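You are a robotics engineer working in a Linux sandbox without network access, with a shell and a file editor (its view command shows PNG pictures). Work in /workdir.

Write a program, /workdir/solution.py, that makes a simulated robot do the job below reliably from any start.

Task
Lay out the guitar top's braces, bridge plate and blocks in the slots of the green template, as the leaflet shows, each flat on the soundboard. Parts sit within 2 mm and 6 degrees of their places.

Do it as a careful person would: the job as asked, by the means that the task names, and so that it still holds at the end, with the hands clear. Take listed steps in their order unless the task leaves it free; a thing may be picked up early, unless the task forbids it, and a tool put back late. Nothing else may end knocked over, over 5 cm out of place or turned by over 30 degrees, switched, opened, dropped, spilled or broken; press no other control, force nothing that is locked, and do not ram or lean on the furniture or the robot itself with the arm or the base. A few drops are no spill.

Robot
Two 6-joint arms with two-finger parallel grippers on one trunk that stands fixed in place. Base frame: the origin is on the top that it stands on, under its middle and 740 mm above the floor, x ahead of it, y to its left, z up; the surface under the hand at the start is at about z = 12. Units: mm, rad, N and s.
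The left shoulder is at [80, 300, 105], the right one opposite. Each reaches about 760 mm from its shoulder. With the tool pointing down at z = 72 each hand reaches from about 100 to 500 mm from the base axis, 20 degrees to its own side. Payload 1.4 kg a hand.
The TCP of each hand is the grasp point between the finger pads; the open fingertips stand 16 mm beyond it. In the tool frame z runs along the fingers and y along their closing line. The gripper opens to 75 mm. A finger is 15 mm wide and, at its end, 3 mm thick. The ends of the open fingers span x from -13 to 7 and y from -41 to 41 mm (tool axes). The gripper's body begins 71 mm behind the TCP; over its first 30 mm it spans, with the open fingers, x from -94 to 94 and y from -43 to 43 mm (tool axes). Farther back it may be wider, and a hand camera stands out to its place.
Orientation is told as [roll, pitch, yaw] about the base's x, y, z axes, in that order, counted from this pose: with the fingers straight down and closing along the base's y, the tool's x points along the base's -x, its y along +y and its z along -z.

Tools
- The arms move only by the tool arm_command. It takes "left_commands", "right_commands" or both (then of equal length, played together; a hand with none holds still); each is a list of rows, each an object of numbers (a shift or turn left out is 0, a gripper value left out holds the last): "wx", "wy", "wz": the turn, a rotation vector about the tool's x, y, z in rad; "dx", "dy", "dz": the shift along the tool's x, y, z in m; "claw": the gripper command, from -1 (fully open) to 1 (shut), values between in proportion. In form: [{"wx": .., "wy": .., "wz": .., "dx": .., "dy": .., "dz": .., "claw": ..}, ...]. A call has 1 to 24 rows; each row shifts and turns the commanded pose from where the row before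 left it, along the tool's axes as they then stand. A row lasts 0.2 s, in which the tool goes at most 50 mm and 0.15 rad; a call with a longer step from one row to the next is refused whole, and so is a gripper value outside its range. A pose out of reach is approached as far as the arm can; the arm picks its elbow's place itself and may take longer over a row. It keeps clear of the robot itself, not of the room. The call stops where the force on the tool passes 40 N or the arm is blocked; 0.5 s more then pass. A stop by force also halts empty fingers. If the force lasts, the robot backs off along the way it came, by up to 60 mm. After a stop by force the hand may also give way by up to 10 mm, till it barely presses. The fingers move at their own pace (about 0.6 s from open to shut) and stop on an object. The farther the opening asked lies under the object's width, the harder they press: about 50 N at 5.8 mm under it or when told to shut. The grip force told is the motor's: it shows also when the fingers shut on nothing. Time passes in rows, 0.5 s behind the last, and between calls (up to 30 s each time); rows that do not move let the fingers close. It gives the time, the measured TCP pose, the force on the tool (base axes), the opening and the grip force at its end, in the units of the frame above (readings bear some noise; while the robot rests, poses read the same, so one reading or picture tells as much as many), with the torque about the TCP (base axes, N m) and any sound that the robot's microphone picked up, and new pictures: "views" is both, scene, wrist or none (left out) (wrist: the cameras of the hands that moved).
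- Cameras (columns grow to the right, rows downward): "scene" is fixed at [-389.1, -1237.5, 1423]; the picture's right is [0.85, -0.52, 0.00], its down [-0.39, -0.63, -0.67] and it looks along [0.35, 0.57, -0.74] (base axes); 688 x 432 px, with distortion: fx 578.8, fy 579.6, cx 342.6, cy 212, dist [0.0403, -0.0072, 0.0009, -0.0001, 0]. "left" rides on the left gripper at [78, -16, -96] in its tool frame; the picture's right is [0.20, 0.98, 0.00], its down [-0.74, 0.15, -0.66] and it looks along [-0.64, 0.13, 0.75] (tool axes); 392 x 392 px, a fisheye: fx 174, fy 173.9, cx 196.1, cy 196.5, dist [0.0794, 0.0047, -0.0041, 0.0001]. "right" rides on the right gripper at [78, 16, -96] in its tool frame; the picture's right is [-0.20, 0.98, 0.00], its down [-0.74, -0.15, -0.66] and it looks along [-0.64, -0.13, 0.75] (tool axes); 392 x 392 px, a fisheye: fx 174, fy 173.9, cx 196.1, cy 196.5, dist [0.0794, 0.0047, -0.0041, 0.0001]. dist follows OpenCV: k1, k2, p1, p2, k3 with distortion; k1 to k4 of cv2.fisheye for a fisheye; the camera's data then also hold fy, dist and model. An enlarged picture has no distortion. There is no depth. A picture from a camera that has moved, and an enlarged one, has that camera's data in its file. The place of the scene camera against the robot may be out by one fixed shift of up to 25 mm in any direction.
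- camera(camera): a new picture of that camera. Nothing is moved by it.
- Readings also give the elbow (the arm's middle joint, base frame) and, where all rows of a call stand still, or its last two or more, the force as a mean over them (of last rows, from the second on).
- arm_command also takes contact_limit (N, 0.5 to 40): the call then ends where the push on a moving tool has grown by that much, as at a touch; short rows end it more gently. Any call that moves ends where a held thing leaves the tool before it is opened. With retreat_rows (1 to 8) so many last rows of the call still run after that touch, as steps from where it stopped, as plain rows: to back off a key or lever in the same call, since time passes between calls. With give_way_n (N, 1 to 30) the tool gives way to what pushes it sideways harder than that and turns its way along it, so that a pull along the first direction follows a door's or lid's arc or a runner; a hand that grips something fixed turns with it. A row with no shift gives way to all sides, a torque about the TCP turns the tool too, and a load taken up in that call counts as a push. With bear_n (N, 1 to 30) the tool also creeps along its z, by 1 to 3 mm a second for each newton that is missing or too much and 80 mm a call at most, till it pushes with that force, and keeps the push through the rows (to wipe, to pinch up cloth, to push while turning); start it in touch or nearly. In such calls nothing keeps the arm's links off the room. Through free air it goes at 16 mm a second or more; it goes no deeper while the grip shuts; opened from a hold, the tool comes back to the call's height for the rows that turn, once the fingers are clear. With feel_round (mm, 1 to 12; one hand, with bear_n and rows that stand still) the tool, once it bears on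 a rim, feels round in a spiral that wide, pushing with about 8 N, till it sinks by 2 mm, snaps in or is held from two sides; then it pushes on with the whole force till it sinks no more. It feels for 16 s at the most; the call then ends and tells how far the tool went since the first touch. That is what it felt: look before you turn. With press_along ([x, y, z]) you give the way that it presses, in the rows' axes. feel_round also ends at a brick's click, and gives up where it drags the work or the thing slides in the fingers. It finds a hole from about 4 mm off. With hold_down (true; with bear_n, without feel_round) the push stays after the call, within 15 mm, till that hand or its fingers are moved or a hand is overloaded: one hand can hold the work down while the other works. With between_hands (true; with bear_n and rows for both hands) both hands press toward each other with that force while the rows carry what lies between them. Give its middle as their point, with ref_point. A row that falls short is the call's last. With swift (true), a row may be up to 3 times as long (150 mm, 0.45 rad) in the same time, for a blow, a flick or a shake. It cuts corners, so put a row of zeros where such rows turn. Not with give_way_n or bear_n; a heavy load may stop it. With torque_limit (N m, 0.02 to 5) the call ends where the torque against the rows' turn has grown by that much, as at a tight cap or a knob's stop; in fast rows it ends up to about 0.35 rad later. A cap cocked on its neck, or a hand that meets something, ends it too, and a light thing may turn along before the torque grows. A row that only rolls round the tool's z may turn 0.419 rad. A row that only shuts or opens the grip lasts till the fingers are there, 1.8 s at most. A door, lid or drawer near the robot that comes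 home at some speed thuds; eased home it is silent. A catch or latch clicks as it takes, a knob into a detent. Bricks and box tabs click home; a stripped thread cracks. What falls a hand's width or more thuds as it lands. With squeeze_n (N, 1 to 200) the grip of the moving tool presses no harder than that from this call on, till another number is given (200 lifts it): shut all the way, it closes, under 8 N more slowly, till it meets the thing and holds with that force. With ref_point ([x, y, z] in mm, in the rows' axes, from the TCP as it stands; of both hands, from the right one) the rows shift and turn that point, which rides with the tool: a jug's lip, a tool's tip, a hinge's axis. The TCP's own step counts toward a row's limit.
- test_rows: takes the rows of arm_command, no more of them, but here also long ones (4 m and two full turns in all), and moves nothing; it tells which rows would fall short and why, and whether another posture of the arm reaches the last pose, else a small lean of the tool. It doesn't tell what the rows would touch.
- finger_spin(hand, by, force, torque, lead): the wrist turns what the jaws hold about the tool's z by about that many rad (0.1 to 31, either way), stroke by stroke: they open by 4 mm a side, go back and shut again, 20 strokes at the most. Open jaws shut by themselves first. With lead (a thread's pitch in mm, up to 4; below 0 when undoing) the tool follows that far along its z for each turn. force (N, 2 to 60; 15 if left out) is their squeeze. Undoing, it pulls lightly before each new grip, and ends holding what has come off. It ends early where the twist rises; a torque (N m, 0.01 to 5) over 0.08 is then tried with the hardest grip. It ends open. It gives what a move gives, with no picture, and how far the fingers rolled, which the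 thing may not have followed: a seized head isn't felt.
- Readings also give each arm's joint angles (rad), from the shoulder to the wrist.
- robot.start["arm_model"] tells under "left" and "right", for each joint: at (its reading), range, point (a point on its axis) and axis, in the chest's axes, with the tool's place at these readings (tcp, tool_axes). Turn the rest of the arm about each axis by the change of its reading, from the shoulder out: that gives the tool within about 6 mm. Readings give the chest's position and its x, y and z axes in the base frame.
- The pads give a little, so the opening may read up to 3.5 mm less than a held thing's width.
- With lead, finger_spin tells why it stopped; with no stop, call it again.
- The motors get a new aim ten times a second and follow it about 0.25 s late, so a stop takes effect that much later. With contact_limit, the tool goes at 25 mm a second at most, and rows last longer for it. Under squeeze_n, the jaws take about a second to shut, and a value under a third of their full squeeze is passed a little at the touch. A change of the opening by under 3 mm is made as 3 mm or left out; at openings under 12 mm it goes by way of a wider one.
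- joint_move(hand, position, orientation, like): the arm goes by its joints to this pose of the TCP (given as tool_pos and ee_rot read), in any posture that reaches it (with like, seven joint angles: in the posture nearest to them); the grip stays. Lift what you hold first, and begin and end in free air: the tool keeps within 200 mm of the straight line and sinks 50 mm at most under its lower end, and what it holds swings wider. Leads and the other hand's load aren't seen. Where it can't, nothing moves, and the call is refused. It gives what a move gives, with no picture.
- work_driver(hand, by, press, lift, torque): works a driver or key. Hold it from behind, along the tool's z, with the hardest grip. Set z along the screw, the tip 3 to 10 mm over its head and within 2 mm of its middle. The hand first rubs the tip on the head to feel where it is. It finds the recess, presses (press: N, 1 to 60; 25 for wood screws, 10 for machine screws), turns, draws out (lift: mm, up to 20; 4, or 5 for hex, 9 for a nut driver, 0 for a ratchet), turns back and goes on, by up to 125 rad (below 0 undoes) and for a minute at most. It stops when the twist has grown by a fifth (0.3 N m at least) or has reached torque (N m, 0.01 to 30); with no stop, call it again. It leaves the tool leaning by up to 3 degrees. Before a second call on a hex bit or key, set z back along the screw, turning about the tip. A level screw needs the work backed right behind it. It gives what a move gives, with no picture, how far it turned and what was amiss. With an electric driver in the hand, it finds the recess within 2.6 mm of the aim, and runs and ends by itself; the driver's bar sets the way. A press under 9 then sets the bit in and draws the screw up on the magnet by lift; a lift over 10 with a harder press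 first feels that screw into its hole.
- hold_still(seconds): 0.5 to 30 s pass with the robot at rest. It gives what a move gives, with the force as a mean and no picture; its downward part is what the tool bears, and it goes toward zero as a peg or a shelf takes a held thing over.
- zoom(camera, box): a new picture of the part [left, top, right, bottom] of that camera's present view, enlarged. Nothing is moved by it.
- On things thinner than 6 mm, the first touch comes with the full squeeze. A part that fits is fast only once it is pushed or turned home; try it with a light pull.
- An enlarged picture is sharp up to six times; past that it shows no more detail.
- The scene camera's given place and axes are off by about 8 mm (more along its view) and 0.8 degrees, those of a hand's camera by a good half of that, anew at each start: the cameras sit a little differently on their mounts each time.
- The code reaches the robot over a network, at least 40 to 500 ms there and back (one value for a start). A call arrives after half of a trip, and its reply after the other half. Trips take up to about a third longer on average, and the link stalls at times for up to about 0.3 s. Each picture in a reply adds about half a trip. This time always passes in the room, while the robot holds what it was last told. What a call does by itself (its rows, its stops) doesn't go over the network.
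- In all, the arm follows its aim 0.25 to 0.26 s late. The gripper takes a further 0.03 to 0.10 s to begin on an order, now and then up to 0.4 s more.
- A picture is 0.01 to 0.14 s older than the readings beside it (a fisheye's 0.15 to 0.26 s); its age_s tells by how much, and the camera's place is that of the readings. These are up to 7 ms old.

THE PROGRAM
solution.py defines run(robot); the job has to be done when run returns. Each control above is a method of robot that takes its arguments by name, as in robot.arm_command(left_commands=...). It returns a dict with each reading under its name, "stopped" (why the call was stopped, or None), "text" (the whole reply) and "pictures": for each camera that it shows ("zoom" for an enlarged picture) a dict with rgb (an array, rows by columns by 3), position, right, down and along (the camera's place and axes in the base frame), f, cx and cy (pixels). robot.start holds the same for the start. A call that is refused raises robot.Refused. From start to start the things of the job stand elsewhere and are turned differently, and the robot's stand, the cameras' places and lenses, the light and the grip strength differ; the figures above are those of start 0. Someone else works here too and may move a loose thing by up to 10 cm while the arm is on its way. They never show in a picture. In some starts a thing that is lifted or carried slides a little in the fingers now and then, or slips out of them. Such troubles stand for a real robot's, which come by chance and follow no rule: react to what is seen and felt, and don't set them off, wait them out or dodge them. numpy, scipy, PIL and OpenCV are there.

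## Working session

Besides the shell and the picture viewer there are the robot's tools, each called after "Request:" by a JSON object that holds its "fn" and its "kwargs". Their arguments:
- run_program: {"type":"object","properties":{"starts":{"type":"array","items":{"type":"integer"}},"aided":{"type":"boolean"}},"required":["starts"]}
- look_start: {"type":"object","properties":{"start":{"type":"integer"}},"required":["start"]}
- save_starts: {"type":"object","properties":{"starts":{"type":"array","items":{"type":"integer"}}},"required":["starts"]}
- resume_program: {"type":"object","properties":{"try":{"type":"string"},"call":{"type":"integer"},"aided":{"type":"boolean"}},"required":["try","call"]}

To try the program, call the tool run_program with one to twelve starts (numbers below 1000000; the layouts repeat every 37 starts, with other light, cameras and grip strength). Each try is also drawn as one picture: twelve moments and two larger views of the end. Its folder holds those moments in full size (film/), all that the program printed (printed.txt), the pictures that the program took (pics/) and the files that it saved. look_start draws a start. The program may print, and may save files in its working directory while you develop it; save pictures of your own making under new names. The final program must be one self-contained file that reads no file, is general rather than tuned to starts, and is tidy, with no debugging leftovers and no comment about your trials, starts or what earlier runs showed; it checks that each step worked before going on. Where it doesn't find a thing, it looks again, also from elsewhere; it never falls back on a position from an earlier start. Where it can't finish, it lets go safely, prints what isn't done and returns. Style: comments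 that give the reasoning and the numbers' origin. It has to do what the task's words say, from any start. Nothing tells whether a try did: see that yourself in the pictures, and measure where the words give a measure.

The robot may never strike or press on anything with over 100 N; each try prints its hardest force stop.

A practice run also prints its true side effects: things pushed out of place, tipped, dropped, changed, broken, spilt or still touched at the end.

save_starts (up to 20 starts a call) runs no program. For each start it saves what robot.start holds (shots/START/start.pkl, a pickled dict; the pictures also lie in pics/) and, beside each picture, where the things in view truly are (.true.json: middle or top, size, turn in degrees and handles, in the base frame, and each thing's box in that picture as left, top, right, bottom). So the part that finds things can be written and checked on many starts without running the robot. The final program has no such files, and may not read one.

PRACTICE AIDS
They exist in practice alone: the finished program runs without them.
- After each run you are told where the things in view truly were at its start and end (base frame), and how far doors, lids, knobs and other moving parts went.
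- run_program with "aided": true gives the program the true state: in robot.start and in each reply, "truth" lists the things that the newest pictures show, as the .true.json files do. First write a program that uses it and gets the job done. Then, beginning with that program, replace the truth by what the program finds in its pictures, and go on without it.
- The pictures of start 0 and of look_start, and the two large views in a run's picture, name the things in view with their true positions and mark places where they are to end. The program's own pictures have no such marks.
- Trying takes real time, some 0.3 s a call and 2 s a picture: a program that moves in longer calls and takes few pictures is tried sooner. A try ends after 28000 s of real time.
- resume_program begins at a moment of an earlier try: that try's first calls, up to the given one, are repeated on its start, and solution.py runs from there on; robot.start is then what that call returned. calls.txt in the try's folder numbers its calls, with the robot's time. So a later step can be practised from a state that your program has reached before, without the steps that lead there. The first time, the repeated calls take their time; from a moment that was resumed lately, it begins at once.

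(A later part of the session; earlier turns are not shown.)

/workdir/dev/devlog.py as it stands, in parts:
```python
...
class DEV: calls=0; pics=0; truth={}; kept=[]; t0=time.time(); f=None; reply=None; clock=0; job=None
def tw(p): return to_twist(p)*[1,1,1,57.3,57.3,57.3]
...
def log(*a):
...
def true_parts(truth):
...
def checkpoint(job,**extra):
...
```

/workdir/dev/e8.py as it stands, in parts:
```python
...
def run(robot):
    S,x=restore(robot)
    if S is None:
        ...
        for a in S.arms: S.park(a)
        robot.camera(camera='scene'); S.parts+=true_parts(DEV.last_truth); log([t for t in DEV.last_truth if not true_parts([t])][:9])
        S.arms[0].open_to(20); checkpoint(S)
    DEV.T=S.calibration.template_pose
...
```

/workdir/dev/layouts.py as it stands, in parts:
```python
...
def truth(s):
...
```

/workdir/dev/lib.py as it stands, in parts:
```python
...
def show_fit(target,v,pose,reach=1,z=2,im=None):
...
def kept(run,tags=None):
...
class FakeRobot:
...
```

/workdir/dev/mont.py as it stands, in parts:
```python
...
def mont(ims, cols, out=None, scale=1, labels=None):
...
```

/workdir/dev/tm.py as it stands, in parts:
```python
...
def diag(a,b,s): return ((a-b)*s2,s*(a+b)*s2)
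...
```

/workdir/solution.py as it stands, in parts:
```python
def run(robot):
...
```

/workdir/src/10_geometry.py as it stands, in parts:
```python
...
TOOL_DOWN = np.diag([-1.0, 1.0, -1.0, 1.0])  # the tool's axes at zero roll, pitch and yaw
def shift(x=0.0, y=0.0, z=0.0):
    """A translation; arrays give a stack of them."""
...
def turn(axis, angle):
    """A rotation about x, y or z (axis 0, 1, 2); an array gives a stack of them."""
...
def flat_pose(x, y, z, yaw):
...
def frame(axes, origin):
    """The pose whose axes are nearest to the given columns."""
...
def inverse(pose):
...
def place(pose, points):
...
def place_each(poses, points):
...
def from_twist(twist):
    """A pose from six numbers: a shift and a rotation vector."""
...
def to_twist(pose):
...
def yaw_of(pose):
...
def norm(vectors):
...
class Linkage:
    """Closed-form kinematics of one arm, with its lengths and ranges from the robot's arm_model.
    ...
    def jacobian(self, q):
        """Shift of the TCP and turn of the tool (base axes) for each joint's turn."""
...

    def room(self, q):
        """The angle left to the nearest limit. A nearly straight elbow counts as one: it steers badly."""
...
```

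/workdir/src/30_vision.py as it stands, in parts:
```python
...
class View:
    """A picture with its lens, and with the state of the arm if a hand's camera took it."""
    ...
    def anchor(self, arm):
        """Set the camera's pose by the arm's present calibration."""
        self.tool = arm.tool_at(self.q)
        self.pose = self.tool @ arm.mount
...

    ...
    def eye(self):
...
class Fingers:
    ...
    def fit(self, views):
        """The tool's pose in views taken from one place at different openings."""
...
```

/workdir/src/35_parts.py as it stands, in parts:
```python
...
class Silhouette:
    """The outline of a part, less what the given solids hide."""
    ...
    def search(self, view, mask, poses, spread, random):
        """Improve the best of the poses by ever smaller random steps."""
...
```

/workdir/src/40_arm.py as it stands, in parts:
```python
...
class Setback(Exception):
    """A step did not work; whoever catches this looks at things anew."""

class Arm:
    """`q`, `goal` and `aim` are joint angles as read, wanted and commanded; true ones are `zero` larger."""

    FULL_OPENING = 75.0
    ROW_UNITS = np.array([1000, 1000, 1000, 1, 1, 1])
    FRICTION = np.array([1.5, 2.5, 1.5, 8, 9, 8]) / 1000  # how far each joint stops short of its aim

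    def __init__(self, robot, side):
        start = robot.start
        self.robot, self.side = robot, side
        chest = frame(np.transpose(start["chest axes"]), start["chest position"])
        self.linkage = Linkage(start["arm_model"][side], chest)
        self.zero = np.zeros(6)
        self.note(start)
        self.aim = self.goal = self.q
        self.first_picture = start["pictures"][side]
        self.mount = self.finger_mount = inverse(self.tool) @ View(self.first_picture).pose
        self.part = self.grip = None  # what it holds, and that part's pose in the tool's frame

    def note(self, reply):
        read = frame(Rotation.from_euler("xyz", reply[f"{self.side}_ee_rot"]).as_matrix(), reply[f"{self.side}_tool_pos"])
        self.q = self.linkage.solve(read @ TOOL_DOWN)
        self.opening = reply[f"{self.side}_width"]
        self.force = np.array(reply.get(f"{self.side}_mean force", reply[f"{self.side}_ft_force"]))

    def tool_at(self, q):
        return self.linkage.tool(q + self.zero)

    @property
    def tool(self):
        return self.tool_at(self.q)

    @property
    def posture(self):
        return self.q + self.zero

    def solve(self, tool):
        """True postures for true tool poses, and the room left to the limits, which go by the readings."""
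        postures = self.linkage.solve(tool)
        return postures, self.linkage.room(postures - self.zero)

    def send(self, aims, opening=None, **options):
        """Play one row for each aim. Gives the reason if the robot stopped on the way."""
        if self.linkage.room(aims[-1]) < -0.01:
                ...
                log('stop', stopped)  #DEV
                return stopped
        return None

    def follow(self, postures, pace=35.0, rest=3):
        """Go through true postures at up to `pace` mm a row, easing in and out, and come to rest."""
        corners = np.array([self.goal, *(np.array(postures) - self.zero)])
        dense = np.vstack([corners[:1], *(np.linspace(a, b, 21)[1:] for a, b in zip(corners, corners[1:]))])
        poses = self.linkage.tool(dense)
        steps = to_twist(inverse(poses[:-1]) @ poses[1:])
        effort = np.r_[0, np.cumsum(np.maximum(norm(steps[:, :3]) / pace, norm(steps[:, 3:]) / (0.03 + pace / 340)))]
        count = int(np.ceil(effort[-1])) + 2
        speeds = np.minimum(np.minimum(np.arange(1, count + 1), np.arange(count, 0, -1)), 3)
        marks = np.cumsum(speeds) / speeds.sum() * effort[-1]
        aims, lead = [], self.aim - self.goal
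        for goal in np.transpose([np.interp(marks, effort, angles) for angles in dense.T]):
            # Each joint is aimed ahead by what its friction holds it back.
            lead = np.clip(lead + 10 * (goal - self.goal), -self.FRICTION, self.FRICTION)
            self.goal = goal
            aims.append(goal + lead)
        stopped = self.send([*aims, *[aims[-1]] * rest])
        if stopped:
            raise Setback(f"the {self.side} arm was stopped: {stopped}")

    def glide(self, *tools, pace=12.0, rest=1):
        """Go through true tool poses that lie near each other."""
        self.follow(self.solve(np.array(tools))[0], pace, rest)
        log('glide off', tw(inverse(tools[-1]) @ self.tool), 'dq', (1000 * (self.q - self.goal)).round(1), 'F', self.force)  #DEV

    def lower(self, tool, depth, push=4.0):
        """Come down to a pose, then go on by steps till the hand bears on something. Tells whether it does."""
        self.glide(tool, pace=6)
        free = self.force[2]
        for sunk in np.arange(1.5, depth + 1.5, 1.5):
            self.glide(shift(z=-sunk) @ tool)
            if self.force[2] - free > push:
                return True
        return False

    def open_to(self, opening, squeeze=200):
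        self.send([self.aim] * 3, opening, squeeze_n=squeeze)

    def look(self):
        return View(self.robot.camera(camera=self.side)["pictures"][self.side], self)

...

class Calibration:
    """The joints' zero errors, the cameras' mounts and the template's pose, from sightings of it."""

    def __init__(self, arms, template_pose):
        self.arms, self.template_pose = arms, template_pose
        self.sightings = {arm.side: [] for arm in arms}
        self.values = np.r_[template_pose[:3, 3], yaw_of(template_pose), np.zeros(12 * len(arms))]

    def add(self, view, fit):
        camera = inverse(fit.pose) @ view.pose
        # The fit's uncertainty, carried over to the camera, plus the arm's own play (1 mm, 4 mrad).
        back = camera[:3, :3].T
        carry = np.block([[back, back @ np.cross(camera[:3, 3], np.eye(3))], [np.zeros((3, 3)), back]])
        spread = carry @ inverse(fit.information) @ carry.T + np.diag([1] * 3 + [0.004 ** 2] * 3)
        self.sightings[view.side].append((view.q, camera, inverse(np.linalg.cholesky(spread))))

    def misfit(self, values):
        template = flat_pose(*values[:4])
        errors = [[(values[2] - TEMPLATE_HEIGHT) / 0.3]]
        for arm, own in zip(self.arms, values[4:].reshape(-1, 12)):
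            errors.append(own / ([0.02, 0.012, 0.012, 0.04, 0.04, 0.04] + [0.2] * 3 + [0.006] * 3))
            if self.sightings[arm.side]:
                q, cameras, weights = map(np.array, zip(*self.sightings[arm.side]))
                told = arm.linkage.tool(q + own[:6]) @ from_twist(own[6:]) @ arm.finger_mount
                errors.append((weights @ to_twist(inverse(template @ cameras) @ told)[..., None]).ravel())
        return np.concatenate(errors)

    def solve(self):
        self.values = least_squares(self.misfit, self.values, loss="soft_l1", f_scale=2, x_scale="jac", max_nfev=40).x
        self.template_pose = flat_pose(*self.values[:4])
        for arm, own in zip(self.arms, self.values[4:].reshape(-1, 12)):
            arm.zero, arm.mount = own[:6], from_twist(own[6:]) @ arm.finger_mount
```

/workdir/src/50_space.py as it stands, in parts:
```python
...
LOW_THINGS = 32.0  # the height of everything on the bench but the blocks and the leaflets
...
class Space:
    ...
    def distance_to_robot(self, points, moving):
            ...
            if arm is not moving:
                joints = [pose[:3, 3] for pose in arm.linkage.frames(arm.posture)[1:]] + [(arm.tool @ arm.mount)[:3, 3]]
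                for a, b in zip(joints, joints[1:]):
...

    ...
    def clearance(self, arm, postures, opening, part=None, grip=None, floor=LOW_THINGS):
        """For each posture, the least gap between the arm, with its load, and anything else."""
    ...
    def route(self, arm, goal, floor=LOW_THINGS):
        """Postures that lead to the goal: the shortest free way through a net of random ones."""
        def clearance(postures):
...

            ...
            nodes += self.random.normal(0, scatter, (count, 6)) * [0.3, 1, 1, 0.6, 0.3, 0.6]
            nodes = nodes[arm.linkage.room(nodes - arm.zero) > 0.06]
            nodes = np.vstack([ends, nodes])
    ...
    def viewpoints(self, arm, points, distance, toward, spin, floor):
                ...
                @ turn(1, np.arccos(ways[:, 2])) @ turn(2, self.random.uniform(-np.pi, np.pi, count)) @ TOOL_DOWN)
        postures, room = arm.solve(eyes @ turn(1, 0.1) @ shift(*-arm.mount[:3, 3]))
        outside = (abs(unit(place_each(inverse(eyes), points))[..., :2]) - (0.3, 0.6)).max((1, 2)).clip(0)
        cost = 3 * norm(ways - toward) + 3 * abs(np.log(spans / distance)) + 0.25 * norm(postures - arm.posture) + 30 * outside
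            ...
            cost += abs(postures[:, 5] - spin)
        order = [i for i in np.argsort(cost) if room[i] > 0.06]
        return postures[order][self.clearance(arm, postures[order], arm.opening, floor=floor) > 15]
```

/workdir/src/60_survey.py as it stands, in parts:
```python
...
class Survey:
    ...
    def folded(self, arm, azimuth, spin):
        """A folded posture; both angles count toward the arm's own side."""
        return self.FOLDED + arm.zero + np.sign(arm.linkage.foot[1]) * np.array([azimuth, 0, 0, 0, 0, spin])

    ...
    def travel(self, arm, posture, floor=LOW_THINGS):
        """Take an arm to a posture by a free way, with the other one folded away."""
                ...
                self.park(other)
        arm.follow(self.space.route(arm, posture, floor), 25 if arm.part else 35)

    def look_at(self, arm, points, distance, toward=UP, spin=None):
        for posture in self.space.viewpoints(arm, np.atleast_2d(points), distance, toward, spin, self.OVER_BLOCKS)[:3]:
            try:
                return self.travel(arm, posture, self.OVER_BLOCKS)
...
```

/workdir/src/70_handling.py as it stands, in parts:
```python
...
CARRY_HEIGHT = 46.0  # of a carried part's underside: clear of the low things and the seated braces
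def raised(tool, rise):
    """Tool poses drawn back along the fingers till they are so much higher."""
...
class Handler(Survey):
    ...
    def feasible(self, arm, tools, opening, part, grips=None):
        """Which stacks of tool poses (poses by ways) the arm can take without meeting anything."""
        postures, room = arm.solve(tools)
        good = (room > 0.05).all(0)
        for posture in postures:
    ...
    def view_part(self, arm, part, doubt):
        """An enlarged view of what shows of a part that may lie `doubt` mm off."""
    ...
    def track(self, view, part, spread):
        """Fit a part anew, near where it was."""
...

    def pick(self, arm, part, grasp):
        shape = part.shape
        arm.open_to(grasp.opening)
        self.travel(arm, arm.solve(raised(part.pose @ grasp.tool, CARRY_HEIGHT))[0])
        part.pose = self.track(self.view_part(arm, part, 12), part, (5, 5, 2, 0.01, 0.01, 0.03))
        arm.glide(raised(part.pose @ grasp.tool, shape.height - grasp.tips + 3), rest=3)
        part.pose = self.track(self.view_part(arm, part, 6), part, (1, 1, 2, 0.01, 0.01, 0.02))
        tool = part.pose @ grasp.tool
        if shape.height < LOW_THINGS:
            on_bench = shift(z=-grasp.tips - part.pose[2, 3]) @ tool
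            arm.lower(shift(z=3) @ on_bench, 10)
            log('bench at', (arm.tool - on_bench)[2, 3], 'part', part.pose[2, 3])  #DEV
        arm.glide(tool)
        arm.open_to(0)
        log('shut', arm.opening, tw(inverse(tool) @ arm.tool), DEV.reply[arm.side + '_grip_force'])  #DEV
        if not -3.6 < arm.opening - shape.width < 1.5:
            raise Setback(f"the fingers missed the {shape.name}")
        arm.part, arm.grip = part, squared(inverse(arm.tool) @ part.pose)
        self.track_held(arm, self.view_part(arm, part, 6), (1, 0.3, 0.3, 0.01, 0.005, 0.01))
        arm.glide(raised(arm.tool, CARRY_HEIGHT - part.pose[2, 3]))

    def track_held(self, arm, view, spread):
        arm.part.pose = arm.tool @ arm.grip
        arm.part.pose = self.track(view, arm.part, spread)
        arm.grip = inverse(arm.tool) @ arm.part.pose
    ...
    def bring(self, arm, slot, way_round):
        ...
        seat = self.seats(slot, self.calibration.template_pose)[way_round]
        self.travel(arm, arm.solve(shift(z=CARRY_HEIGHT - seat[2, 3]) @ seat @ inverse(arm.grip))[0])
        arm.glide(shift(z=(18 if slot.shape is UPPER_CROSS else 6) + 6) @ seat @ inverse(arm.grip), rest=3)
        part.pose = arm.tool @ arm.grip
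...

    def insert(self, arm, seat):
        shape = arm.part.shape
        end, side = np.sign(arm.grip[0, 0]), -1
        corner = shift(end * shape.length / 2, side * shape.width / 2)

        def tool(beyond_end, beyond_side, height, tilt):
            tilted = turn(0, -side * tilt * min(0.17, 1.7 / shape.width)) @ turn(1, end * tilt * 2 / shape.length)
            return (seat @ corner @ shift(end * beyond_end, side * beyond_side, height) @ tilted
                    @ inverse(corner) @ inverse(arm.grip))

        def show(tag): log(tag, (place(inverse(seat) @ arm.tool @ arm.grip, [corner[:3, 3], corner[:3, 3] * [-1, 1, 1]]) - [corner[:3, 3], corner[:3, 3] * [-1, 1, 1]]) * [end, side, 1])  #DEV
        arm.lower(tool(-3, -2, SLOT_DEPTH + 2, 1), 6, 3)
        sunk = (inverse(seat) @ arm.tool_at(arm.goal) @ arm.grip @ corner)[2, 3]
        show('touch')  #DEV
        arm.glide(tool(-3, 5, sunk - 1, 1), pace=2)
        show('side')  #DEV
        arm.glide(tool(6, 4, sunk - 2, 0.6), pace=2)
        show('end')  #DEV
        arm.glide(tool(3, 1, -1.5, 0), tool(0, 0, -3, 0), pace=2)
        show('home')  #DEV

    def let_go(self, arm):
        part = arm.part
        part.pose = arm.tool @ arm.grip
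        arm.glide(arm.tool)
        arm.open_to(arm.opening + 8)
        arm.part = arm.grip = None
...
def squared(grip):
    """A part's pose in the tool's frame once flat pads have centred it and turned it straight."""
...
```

```bash
cd /workdir; python - <<'E'
s=open('src/40_arm.py').read()
a=s.index('class Arm:'); b=s.index('    def send(')
s=s[:a]+'''class Arm:
    """`q`, `goal` and `aim` are joint angles as read, as wanted and as commanded."""

    FULL_OPENING = 75.0
    ROW_UNITS = np.array([1000, 1000, 1000, 1, 1, 1])
    FRICTION = np.array([1.5, 2.5, 2, 9, 9, 8]) / 1000  # how far each joint stops short of its aim
    STIFFNESS = np.array([400, 400, 400, 18, 18, 18]) * 1000  # N mm for each rad that it lags

    def __init__(self, robot, side):
        start = robot.start
        self.robot, self.side = robot, side
        chest = frame(np.transpose(start["chest axes"]), start["chest position"])
        self.linkage = Linkage(start["arm_model"][side], chest)
        self.zero, self.stand = np.zeros(6), np.eye(4)  # the errors of the joints' zeros and of the foot
        self.note(start)
        self.aim = self.goal = self.q
        self.first_picture = start["pictures"][side]
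        self.mount = self.finger_mount = inverse(self.linkage.tool(self.q)) @ View(self.first_picture).pose
        self.part = self.grip = None  # what it holds, and that part's pose in the tool's frame

    def note(self, reply):
        read = frame(Rotation.from_euler("xyz", reply[f"{self.side}_ee_rot"]).as_matrix(), reply[f"{self.side}_tool_pos"])
        self.q = self.linkage.solve(read @ TOOL_DOWN)
        self.opening = reply[f"{self.side}_width"]
        self.force = np.array(reply.get(f"{self.side}_mean force", reply[f"{self.side}_ft_force"]))

    def frames(self, q):
        """Where the links truly are at these readings."""
        return [self.stand @ pose for pose in self.linkage.frames(q + self.zero + self.linkage.sag(q))]

    @property
    def tool(self):
        return self.frames(self.q)[-1]

    def solve(self, tool):
        """The readings at which the tool truly has these poses."""
        q = self.linkage.solve(inverse(self.stand) @ tool) - self.zero
        return q - self.linkage.sag(q - self.linkage.sag(q))

'''+s[b:]
a=s.index('    def follow('); b=s.index('    def open_to(')
s=s[:a]+'''    def follow(self, postures, pace=35.0, rest=3):
        """Go through postures at up to `pace` mm a row, easing in and out, and come to rest."""
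        corners = np.array([self.goal, *postures])
        dense = np.vstack([corners[:1], *(np.linspace(a, b, 21)[1:] for a, b in zip(corners, corners[1:]))])
        poses = self.linkage.tool(dense)
        steps = to_twist(inverse(poses[:-1]) @ poses[1:])
        effort = np.r_[0, np.cumsum(np.maximum(norm(steps[:, :3]) / pace, norm(steps[:, 3:]) / (0.03 + pace / 340)))]
        count = int(np.ceil(effort[-1])) + 2
        speeds = np.minimum(np.minimum(np.arange(1, count + 1), np.arange(count, 0, -1)), 3)
        marks = np.cumsum(speeds) / speeds.sum() * effort[-1]
        aims, lead = [], self.aim - self.goal
        for goal in np.transpose([np.interp(marks, effort, angles) for angles in dense.T]):
            # Each joint is aimed ahead by what its friction holds it back.
            lead = np.clip(lead + 10 * (goal - self.goal), -self.FRICTION, self.FRICTION)
            self.goal = goal
            aims.append(goal + lead)
        self.send([*aims, *[aims[-1]] * rest])

    def settle(self):
        """Shake the friction out of the joints, which shows where the robot really aims.

        All rows are relative, so without this a small difference would never be made good.
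        """
        self.send([self.goal + self.FRICTION * size for size in np.repeat([2.5, -2, 1.5, -1.1, 0.7, 0], 2)])
        off = to_twist(inverse(self.linkage.tool(self.aim)) @ self.linkage.tool(self.q))
        log('settle', tw(from_twist(off)))  #DEV
        trust = 1 if norm(off * [1, 1, 1, 200, 200, 200]) > 2.5 else 0.5  # any call scatters by half a mm
        self.aim = self.goal = self.aim + trust * (self.q - self.aim)

    def pushing(self, tool, point, force):
        """The posture to aim at so that the hand, if stopped in this pose, pushes so hard at a point."""
        q = self.solve(tool)
        return q + np.r_[force, np.cross(point - tool[:3, 3], force)] @ self.linkage.jacobian(q) / self.STIFFNESS

    def glide(self, *tools, pace=12.0, rest=1):
        """Go through tool poses that lie near each other."""
        self.follow(self.solve(np.array(tools)), pace, rest)
        log('glide off', (self.tool - tools[-1])[:3, 3].round(1), 'dq', (1000 * (self.q - self.goal)).round(), 'F', self.force)  #DEV

    def lower(self, tool, depth):
        """Come down to a pose and go on by steps till the hand lags and bears on something."""
        self.glide(tool, pace=6)
        free_force, free_lag = min(self.force[2], 3), min((self.tool - tool)[2, 3], 1)
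        for sunk in np.arange(2, depth + 1.5, 1.5):
            self.glide(shift(z=-sunk) @ tool)
            lag = (self.tool - tool)[2, 3] + sunk
            if lag - free_lag > 1.3 and self.force[2] - free_force > 3:
                return True
            free_lag = min(free_lag, (lag + free_lag) / 2)
        return False

'''+s[b:]
s=s.replace('''                return stopped
        return None
''','''                raise Setback(f"the {self.side} arm was stopped: {stopped}")
''').replace('''"""Play one row for each aim. Gives the reason if the robot stopped on the way."""''','''"""Play one row for each aim."""''')
a=s.index('class Calibration:')
s=s[:a]+'''class Calibration:
    """The errors of both arms and the template's pose, from sightings of the template and the bench."""

    # How large an arm's errors may well be: joint zeros, the pose of its foot, its camera's mount.
    SPREAD = np.array([0.02, 0.012, 0.012, 0.04, 0.04, 0.04, 8, 4, 2, 0.01, 0.025, 0.001, 0.2, 0.2, 0.2, 0.006, 0.006, 0.006])

    def __init__(self, arms, template_pose):
        self.arms, self.template_pose = arms, template_pose
        self.sightings = {arm.side: [] for arm in arms}
        self.levels = {arm.side: [] for arm in arms}
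        self.values = np.r_[template_pose[:3, 3], yaw_of(template_pose), np.zeros(len(self.SPREAD) * len(arms))]

    def add(self, view, fit):
        camera = inverse(fit.pose) @ view.pose
        # The fit's uncertainty, carried over to the camera, plus the arm's own play (1 mm, 4 mrad).
        back = camera[:3, :3].T
        carry = np.block([[back, back @ np.cross(camera[:3, 3], np.eye(3))], [np.zeros((3, 3)), back]])
        spread = carry @ inverse(fit.information) @ carry.T + np.diag([1] * 3 + [0.004 ** 2] * 3)
        self.sightings[view.side].append((view.q, camera, inverse(np.linalg.cholesky(spread))))

    def add_level(self, arm, point, doubt):
        """Note that a point, as the arm now sees or feels it, lies on the bench."""
        self.levels[arm.side].append((arm.q, place(inverse(arm.tool), [point]), doubt))

    @staticmethod
    def unpack(arm, errors):
        foot = shift(*arm.linkage.foot)
        return errors[:6], foot @ from_twist(errors[6:12]) @ inverse(foot), from_twist(errors[12:]) @ arm.finger_mount

    def misfit(self, values):
        template = flat_pose(*values[:4])
        misfits = [[(values[2] - TEMPLATE_HEIGHT) / 0.3]]
        for arm, errors in zip(self.arms, values[4:].reshape(len(self.arms), -1)):
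            zero, stand, mount = self.unpack(arm, errors)
            misfits.append(errors / self.SPREAD)
            if self.sightings[arm.side]:
                q, cameras, weights = map(np.array, zip(*self.sightings[arm.side]))
                tools = stand @ arm.linkage.tool(q + zero + arm.linkage.sag(q))
                misfits.append((weights @ to_twist(inverse(template @ cameras) @ tools @ mount)[..., None]).ravel())
            if self.levels[arm.side]:
                q, points, doubts = map(np.array, zip(*self.levels[arm.side]))
                tools = stand @ arm.linkage.tool(q + zero + arm.linkage.sag(q))
                misfits.append(place_each(tools, points)[:, 0, 2] / doubts)
        return np.concatenate(misfits)

    def solve(self):
        self.values = least_squares(self.misfit, self.values, loss="soft_l1", f_scale=2, x_scale="jac", max_nfev=15).x
        self.template_pose = flat_pose(*self.values[:4])
        for arm, errors in zip(self.arms, self.values[4:].reshape(len(self.arms), -1)):
            arm.zero, arm.stand, arm.mount = self.unpack(arm, errors)
'''
open('src/40_arm.py','w').write(s)
s=open('src/10_geometry.py').read()
s=s.replace('''    def room(self, q):''','''    def sag(self, q):
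        """How far the joints give, unread, under the hand's weight: in proportion to its lever."""
        upper, fore, last = np.moveaxis(np.sin(np.cumsum(q[..., 1:4], -1)) * (self.lengths + (0, 0, 56)), -1, 0)
        levers = [0 * last, upper + fore + last, fore + last, last, -56 * np.sin(q[..., 4]), 0 * last]
        return np.stack(levers, -1) * [0, 3e-5, 3e-5, 8e-5, 24e-5, 0]  # rad per mm, measured with the cameras

    def room(self, q):''')
open('src/10_geometry.py','w').write(s)
s=open('src/30_vision.py').read().replace('arm.tool_at(self.q)','arm.frames(self.q)[-1]'); open('src/30_vision.py','w').write(s)
s=open('src/50_space.py').read()
s=s.replace('arm.linkage.frames(','arm.frames(').replace('arm.posture','arm.q').replace('nodes - arm.zero','nodes').replace('(pose for pose in arm.frames(postures))','arm.frames(postures)')
s=s.replace('''        postures, room = arm.solve(eyes @ turn(1, 0.1) @ shift(*-arm.mount[:3, 3]))
''','''        postures = arm.solve(eyes @ turn(1, 0.1) @ shift(*-arm.mount[:3, 3]))
''').replace('''        order = [i for i in np.argsort(cost) if room[i] > 0.06]
        return postures[order][self.clearance(arm, postures[order], arm.opening, floor=floor) > 15]''','''        postures = postures[np.argsort(cost)]
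        postures = postures[arm.linkage.room(postures) > 0.06]
        return postures[self.clearance(arm, postures, arm.opening, floor=floor) > 15]''')
open('src/50_space.py','w').write(s)
s=open('src/60_survey.py').read().replace('arm.posture','arm.q').replace(' + arm.zero','')
s=s.replace('''        arm.follow(self.space.route(arm, posture, floor), 25 if arm.part else 35)
''','''        arm.follow(self.space.route(arm, posture, floor), 25 if arm.part else 35)
        if norm((arm.tool - arm.frames(posture)[-1])[:3, 3]) > 5:
            arm.settle()
            arm.follow([posture])
''')
open('src/60_survey.py','w').write(s)
s=open('src/70_handling.py').read()
s=s.replace('''        postures, room = arm.solve(tools)
        good = (room > 0.05).all(0)''','''        postures = arm.solve(tools)
        good = (arm.linkage.room(postures) > 0.06).all(0)''').replace('CARRY_HEIGHT))[0])','CARRY_HEIGHT)))').replace('inverse(arm.grip))[0])','inverse(arm.grip)))')
a=s.index('    def pick('); b=s.index('    def track_held')
s=s[:a]+'''    def pick(self, arm, part, grasp):
        shape = part.shape
        arm.open_to(grasp.opening)
        self.travel(arm, arm.solve(raised(part.pose @ grasp.tool, CARRY_HEIGHT)))
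        arm.settle()
        part.pose = self.track(self.view_part(arm, part, 12), part, (5, 5, 1.5, 0.01, 0.01, 0.03))
        arm.glide(raised(part.pose @ grasp.tool, shape.height - grasp.tips + 3), rest=3)
        part.pose = self.track(self.view_part(arm, part, 6), part, (1, 1, 1, 0.005, 0.005, 0.02))
        if shape.height < LOW_THINGS:
            on_bench = shift(z=-grasp.tips - part.rest) @ part.pose @ grasp.tool
            if arm.lower(shift(z=4) @ on_bench, 10):
                log('bench at', (arm.tool - on_bench)[2, 3], 'part', part.pose[2, 3])  #DEV
                part.pose = shift(z=(arm.tool - on_bench)[2, 3] + 0.3) @ part.pose
        tool = part.pose @ grasp.tool
        arm.glide(tool)
        arm.open_to(0)
        log('shut', arm.opening, tw(inverse(tool) @ arm.tool), DEV.reply[arm.side + '_grip_force'])  #DEV
        if not -3.6 < arm.opening - shape.width < 1.5:
            raise Setback(f"the fingers missed the {shape.name}")
        arm.part, arm.grip = part, squared(inverse(arm.tool) @ part.pose)
        self.track_held(arm, self.view_part(arm, part, 6), (2, 0.2, 0.2, 0.003, 0.003, 0.005))
        arm.glide(raised(arm.tool, CARRY_HEIGHT - part.pose[2, 3]))

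'''+s[b:]
s=s.replace('''        arm.glide(shift(z=(18 if''','''        arm.settle()
        arm.glide(shift(z=(18 if''')
a=s.index('    def insert('); b=s.index('    def let_go')
s=s[:a]+'''    def insert(self, arm, seat):
        shape = arm.part.shape
        end, side = np.sign(arm.grip[0, 0]), -1
        corner = shift(end * shape.length / 2, side * shape.width / 2)
        signs = np.array([end, side, 1])

        def tool(position, roll, pitch):
            tilted = turn(0, -side * roll * min(0.2, 1.8 / shape.width)) @ turn(1, end * pitch * (0.02 + 4.5 / shape.length))
            return seat @ corner @ shift(*position * signs) @ tilted @ inverse(corner) @ inverse(arm.grip)

        def posture(position, roll, pitch, force, point=corner):
            pose = tool(position, roll, pitch)
            return arm.pushing(pose, (pose @ arm.grip @ point)[:3, 3], seat[:3, :3] @ (force * signs))

        def show(tag): log(tag, ((place(inverse(seat) @ arm.tool @ arm.grip, [corner[:3, 3], corner[:3, 3] * [-1, 1, 1]]) - [corner[:3, 3], corner[:3, 3] * [-1, 1, 1]]) * signs).round(1), 'F', (arm.force @ seat[:3, :3] * signs).round())  #DEV
        arm.lower(tool((-3.5, -2, SLOT_DEPTH + 1.5), 1, 1), 5)
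        show('touch')  #DEV
        rim = (inverse(seat) @ arm.tool @ arm.grip @ corner)[2, 3]
        arm.follow([posture((-3.5, 0.4, rim - 0.5), 1, 1, (0, 6, -4))], 2, 1)
        show('side')  #DEV
        arm.follow([posture((-3.5, 0.4, rim - 1.5), 0.5, 1, (0, 1.5, -3)), posture((0.6, 0.4, rim - 2), 0.3, 1, (7, 0.5, -2))], 2, 1)
        show('end')  #DEV
        arm.follow([posture((0.6, 0.2, rim - 3), 0, 0, (5, 0, -4), np.eye(4)), posture((0.3, 0, rim - 3), 0, 0, (0, 0, -10), np.eye(4))], 2, 1)
        show('home')  #DEV

'''+s[b:]
open('src/70_handling.py','w').write(s)
s=open('dev/e8.py').read()
s=s.replace("; log([t for t in DEV.last_truth if not true_parts([t])][:9])","\n        for p in S.parts: p.rest=p.truth['foot_top_z'][0]")
s=s.replace("S.arms[0].open_to(20); checkpoint(S)","S.arms[0].open_to(20); checkpoint(S); log(S.calibration.values[4:].reshape(2,-1)/Calibration.SPREAD)")
open('dev/e8.py','w').write(s)
E
python build.py dev/e8.py; cat > dev/ins.sh <<'E'
for d in /workdir/runs/$1*; do echo $d; grep -E "^\[[0-9]+\] (=====|TRUTH|touch|side|end |home|bench|shut|SETB|Trace|STOP|stop)" $d/log.txt | sed 's/np.float64//g' | cut -c1-${2:-100}; done
E
```

```text
1473 lines
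```

Request:
{"fn": "run_program", "kwargs": {"starts": [0,7], "aided": true}}

```text
start 0: the program ran to its end; ended at 144 s after 78 calls; force stops 0; side effects: top flat is still touched; picture: runs/020_start0/film.png
truly, at the start (base frame, mm): lower cross brace middle [360.0, 31.0, 8.0], turned 10.0 degrees; upper cross brace middle [383.0, -484.0, 8.0], turned 4.0 degrees; transverse bar middle [336.0, -28.0, 8.0], turned -1.0 degrees; flat brace middle [279.0, 106.0, 8.0], turned 6.0 degrees; long tone bar middle [294.0, -541.0, 7.0], turned 0.0 degrees; short tone bar middle [60.0, -453.0, 7.0], turned -139.0 degrees; long finger brace middle [89.0, -130.0, 6.0], turned -116.0 degrees; short finger brace middle [122.0, 50.0, 6.0], turned -14.0 degrees; long finger brace middle [210.0, -604.0, 6.0], turned 117.0 degrees; short finger brace middle [150.0, -464.0, 6.0], turned 140.0 degrees; bridge plate middle [421.0, -596.0, 10.0], turned 3.0 degrees; neck block middle [268.0, 189.0, 29.0], turned 120.0 degrees; end block middle [473.0, 115.0, 33.0], turned 24.0 degrees; pickup cover middle [429.0, 340.0, 12.0], turned -95.0 degrees; maple spacer middle [359.0, 285.0, 5.0], turned -87.0 degrees; pole piece middle [299.0, 315.0, 19.0], turned -90.0 degrees
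truly, at the end (base frame, mm): lower cross brace middle [360.0, 31.0, 8.0], turned 10.0 degrees; upper cross brace middle [383.0, -484.0, 8.0], turned 4.0 degrees; transverse bar middle [336.0, -28.0, 8.0], turned -1.0 degrees; flat brace middle [280.0, 106.0, 11.0], turned 5.0 degrees; long tone bar middle [294.0, -541.0, 7.0], turned 0.0 degrees; short tone bar middle [60.0, -453.0, 7.0], turned -139.0 degrees; long finger brace middle [89.0, -130.0, 6.0], turned -116.0 degrees; short finger brace middle [122.0, 50.0, 6.0], turned -14.0 degrees; long finger brace middle [210.0, -604.0, 6.0], turned 117.0 degrees; short finger brace middle [150.0, -464.0, 6.0], turned 140.0 degrees; bridge plate middle [421.0, -596.0, 10.0], turned 3.0 degrees; neck block middle [268.0, 189.0, 29.0], turned 120.0 degrees; end block middle [473.0, 115.0, 33.0], turned 24.0 degrees; pole piece middle [254.0, 275.0, 19.0], turned -90.0 degrees; pole piece middle [299.0, 275.0, 19.0], turned -90.0 degrees; maple spacer middle [359.0, 285.0, 5.0], turned -87.0 degrees

start 7: the program ran to its end; ended at 192 s after 101 calls; force stops 0; side effects: top flat is still touched; picture: runs/020_start7/film.png
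truly, at the start (base frame, mm): lower cross brace middle [256.0, -82.0, 8.0], turned -3.0 degrees; upper cross brace middle [95.0, -588.0, 8.0], turned 90.0 degrees; transverse bar middle [190.0, 73.0, 8.0], turned -19.0 degrees; flat brace middle [343.0, -33.0, 3.0], turned 1.0 degrees; long tone bar middle [371.0, -672.0, 7.0], turned 82.0 degrees; short tone bar middle [285.0, -739.0, 7.0], turned 89.0 degrees; long finger brace middle [640.0, -62.0, 6.0], turned -63.0 degrees; short finger brace middle [297.0, -117.0, 6.0], turned 13.0 degrees; long finger brace middle [100.0, -788.0, 6.0], turned 107.0 degrees; short finger brace middle [48.0, -604.0, 6.0], turned -165.0 degrees; bridge plate middle [419.0, -697.0, 10.0], turned 0.0 degrees; neck block middle [508.0, 110.0, 29.0], turned 103.0 degrees; end block middle [466.0, 28.0, 33.0], turned -36.0 degrees; pickup cover middle [429.0, 240.0, 12.0], turned -95.0 degrees; maple spacer middle [359.0, 285.0, 5.0], turned -93.0 degrees; pole piece middle [299.0, 295.0, 19.0], turned -90.0 degrees
truly, at the end (base frame, mm): lower cross brace middle [256.0, -82.0, 8.0], turned -3.0 degrees; upper cross brace middle [95.0, -588.0, 8.0], turned 90.0 degrees; transverse bar middle [190.0, 73.0, 8.0], turned -19.0 degrees; flat brace middle [332.0, -197.0, 22.0], turned 0.0 degrees; long tone bar middle [371.0, -672.0, 7.0], turned 82.0 degrees; short tone bar middle [285.0, -739.0, 7.0], turned 89.0 degrees; long finger brace middle [640.0, -62.0, 6.0], turned -63.0 degrees; short finger brace middle [297.0, -117.0, 6.0], turned 13.0 degrees; long finger brace middle [100.0, -788.0, 6.0], turned 107.0 degrees; short finger brace middle [48.0, -604.0, 6.0], turned -165.0 degrees; bridge plate middle [419.0,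 -697.0, 10.0], turned 0.0 degrees; neck block middle [508.0, 110.0, 29.0], turned 103.0 degrees; end block middle [466.0, 28.0, 33.0], turned -36.0 degrees; bar magnet middle [247.0, 430.0, 5.0], turned -86.0 degrees; leaflet middle [624.0, -338.0, 133.0], turned -87.0 degrees; pickup base plate middle [254.0, 595.0, 18.0], turned -90.0 degrees
```

```bash
cd /workdir; sh dev/ins.sh 020 | grep -v =====
```

```text
/workdir/runs/020_start0
[75] bench at -0.32 part 2.32
[77] shut 13.9 [-0.58 -0.97 -1.78 0.13 0.22 0.1 ] 50.3
[78] SETBACK the flat brace is not where it was
/workdir/runs/020_start7
[56] stop row 4 (row 4: the arm would meet the other arm; short by 5.0 mm and 0.07 rad)
[83] bench at 0.35 part 0.41
[85] shut 13.7 [0.1 -0.09 -0.47 0.27 -0.12 0.32] 55.2
[97] touch [[-3.7 -2.8 1.6] [-3.5 -2.1 8.8]] F [1. -0. 3.]
[98] side [[-3.8 3.2 -0.6] [-3.6 3.7 6.6]] F [-4. -6. 3.]
[100] end [[23.5 2.8 8.1] [23.6 2.9 3.6]] F [-5. -0. 2.]
[101] stop the hand is far from its aim
[101] SETBACK the right arm was stopped: the hand is far from its aim
```

```bash
cd /workdir; tail -22 runs/020_start0/log.txt | grep -v box; sed -n '/^\[84\]/,$p' runs/020_start7/log.txt | grep -v box; cd dev; cat > tr.py <<'E'
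from lib import *
# python tr.py run call call ... : tracked fits
ims=[]
for a in sys.argv[1:]:
    if not a.isdigit(): run=a; continue
    K=kept(run,lambda t,n:t=='track' and n==int(a))
    if K:
        _,n,v,sh,p0,f=K[-1]; ims.append(show_fit(Silhouette(sh),v,f.pose,1,1))
    else: ims.append(cv2.imread(glob.glob(f'/workdir/runs/{run}/my/{int(a):03d}_*')[0]))
mont(ims,min(4,len(ims)),'../view/a.png')
E
rm ../view/a.png; ls ../runs/020_start0/my | tail -4;  python tr.py 020_start0 $(ls ../runs/020_start0/my | tail -4 | cut -c2-3)
```

```text
[61] [[0.24 -0.26 -0.3 0.85 -0.08 0.9 0.2 0.63 0.19 0.31 -0.39 0.01 -0.34 -0.17 0.01 -1.53 -0.98 0.1 ] [0.06 0.32 -0.29 0.33 0.06 -0.23 -0.2 -0.63 0.12 -0.39 -0.81 0. -0.15 -0.04 -0.04 0.67 -0.66 0.09]]
[64] track flat brace 0.87 61 [-8.01 0.88 0.59 -0. 0.29 1.7 ] z 5.34
[64] ===== flat brace [(np.float64(0.16088654459904805), 0, 0)]
[67] settle [1.11 0.43 1.01 -0.21 0.05 0.24]
[68] track flat brace 0.9 52 [1.74 -0.95 -3.11 -0.14 1.51 -1.88] z 2.22
[69] glide off [1.5 -0.9 -0.6] dq [2. 5. -4. -3. -2. 1.] F [-0.71 0.44 1.82]
[70] track flat brace 0.9 63 [0.07 0.93 0.1 -0.02 0.13 0.01] z 2.32
[71] glide off [1.1 -0.8 1.7] dq [1. -3. -5. 2. -1. -0.] F [-1.1 -0.1 2. ]
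[72] glide off [0.8 -0.6 0.1] dq [1. -1. 1. -5. -1. -0.] F [-0.6 -0.3 1.7]
[73] glide off [-0.1 0. -0.1] dq [0. -2. 3. -4. -1. -1.] F [0.2 -0.4 2.4]
[74] glide off [-0.4 -0.4 0.9] dq [-2. -4. 1. 0. 0. -0.] F [-2.5 3.1 6.7]
[75] glide off [-0.5 -0.5 2.2] dq [-1. -4. -5. 8. -3. -1.] F [-0.5 0.6 11.9]
[75] bench at -0.32 part 2.32
[76] glide off [-0.4 -0.3 -0.2] dq [1. -1. 3. -3. -4. -3.] F [0.6 -0.2 -2.9]
[77] shut 13.9 [-0.58 -0.97 -1.78 0.13 0.22 0.1 ] 50.3
[78] track flat brace 0.3 11 [1.93 0.15 0.04 -0.01 -0.01 0.21] z 2.28
[78] SETBACK the flat brace is not where it was
[78] end: pics 34 clock 143.8 real 79.41 cpu 5.95
[84] glide off [-0.4 0.2 0.3] dq [3. -0. -1. 3. -5. -6.] F [-1.6 -1.4 -0.7]
[85] shut 13.7 [0.1 -0.09 -0.47 0.27 -0.12 0.32] 55.2
[86] track flat brace 1.0 40 [0.12 -0.18 0.03 0. -0.03 0.18] z 1.1
[86] grip [0.8 -0.2 19.7 -180. -0.1 179.8]
[87] glide off [-0.4 0.2 -1.2] dq [2. -0. 5. -4. -1. -2.] F [3.1 0.8 -0.9]
[89] settle [1.2 0.87 0.84 0.02 0.08 -0.21]
[90] glide off [1.1 0.8 0.2] dq [1. 0. -2. -2. 0. -3.] F [-1.12 -0.08 1.2 ]
[92] track flat brace 1.0 40 [-0.03 0.02 0.04 0.01 -0.02 -0.01] z 27.28
[92] grip [0.8 -0.2 19.6 -180. -0.1 179.8]
[92] sight right 0.89 561 [0.37 -2.09 0.04 0.12 0.15 -0.45]
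[93] CHECKPOINT
[94] glide off [0.8 0.4 -0.3] dq [0. 1. -1. -3. 0. -2.] F [5. 0.8 0.2]
[95] glide off [1.3 1. 0.3] dq [1. 4. -6. 0. 3. -1.] F [-0.5 0.4 1.9]
[96] glide off [0.7 0.8 0.8] dq [0. 1. -4. 2. 3. -1.] F [-0.2 -0.6 1.4]
[97] glide off [0.2 0.9 1.1] dq [1. -0. -4. 4. 2. -0.] F [-1.1 0.1 2.8]
[97] touch [[-3.7 -2.8 1.6] [-3.5 -2.1 8.8]] F [1. -0. 3.]
[98] side [[-3.8 3.2 -0.6] [-3.6 3.7 6.6]] F [-4. -6. 3.]
[100] end [[23.5 2.8 8.1] [23.6 2.9 3.6]] F [-5. -0. 2.]
[101] stop the hand is far from its aim
[101] SETBACK the right arm was stopped: the hand is far from its aim
[101] end: pics 36 clock 192.4 real 113.59 cpu 8.06
064_zoom.png
068_zoom.png
070_zoom.png
078_zoom.png
```

View /workdir/view/a.png

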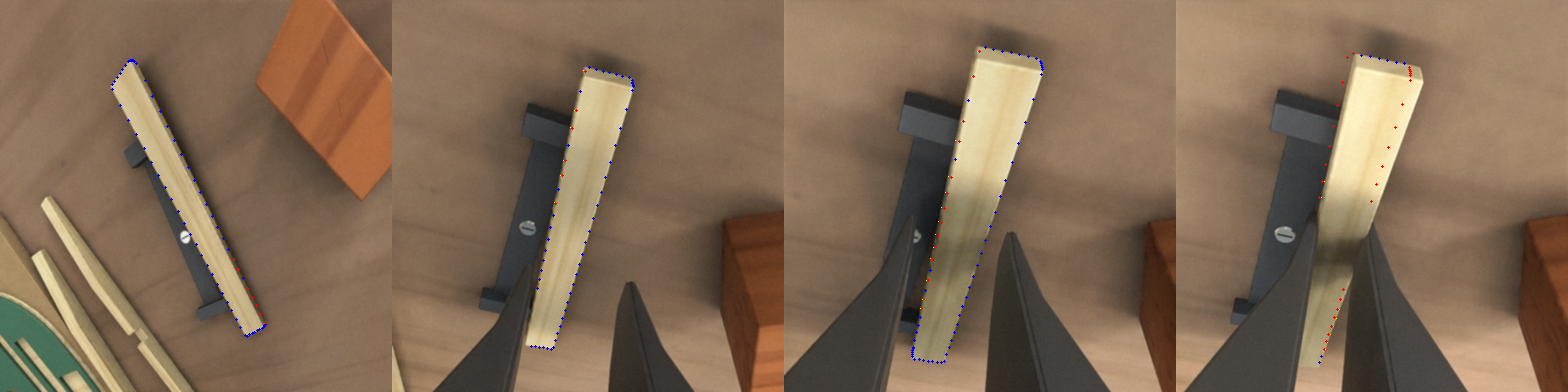

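```bash
cd /workdir/dev; cat > t17.py <<'E'
from lib import *
import re
A={x:Arm(FakeRobot(start(7)),x) for x in('left','right')}
last={}
for _,n,side,a0,a1,q,aims,F,text in kept('020_start7',['send']):
    last[side]=q
    if n==56:
        for s in last: print(s,last[s],[f[:3,3].round().tolist() for f in A[s].linkage.frames(last[s])[2:]],(A[s].linkage.tool(last[s])@A[s].mount)[:3,3].round())
        print([l for l in text.splitlines() if 'reach' in l])
X=[];Y=[]
for run in('020_start7','020_start0'):
  for _,n,side,a0,a1,q,aims,F,text in kept(run,['send']):
    T=np.array(eval(re.search(side+r'_torque: (.*)',text).group(1)))*1000
    X.append(q-a1); Y.append(np.r_[F,T]@A[side].linkage.jacobian(q)/1000)
    if run[-1]=='7' and n>96 or run[-1]=='0' and 72<n<77: print(n,(1000*X[-1]).round(),Y[-1].round(2))
E
python t17.py
```

```text
left [-1.36  0.66  0.61  1.13  0.16 -1.34] [[97.0, 122.0, 313.0], [147.0, -115.0, 386.0], [157.0, -163.0, 332.0], [244.0, -246.0, 208.0]] [ 279. -140.  264.]
right [-1.31 -0.55  1.35  1.68 -0.01 -0.01] [[29.0, -186.0, 330.0], [76.0, -360.0, 506.0], [88.0, -404.0, 447.0], [104.0, -470.0, 289.0]] [  89. -349.  317.]
['left hand out of reach, approached as far as the arm can: row 4 (row 4: the arm would meet the other arm; short by 5.0 mm and 0.07 rad)']
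97 [ 1. -2. -7. 13. -7. -7.] [ 0.12 -0.6  -0.13  0.46  0.16 -0.07]
98 [  3.  -1.  -3. -11.  68. -45.] [ 1.28 -1.13 -2.14 -1.06  0.88 -0.46]
99 [ -0.  -2.  -2. -21.  -3.   4.] [-0.25 -0.8  -1.65 -0.96 -0.1   0.02]
100 [  1.  -2.  -2. -20.  -4.   3.] [-0.45 -0.87 -1.89 -1.15 -0.14 -0.06]
101 [  2. -11.  -1. 112.  37.   6.] [ 0.06 -3.07 -2.25  0.63  0.43  0.04]
73 [-0. -5.  1.  5.  8.  6.] [ 0.01 -0.61 -0.63 -0.03 -0.04  0.06]
74 [-2. -7. -1.  9.  9.  6.] [ 0.15 -1.5  -0.21  0.93 -0.03 -0.1 ]
75 [-0. -6. -7. 17.  6.  5.] [ 0.03 -3.07 -2.4   0.26 -0.29  0.01]
76 [ -1.   1.   5. -12.   4.   5.] [ 0.1   0.7   0.43 -0.18  0.1   0.03]
```

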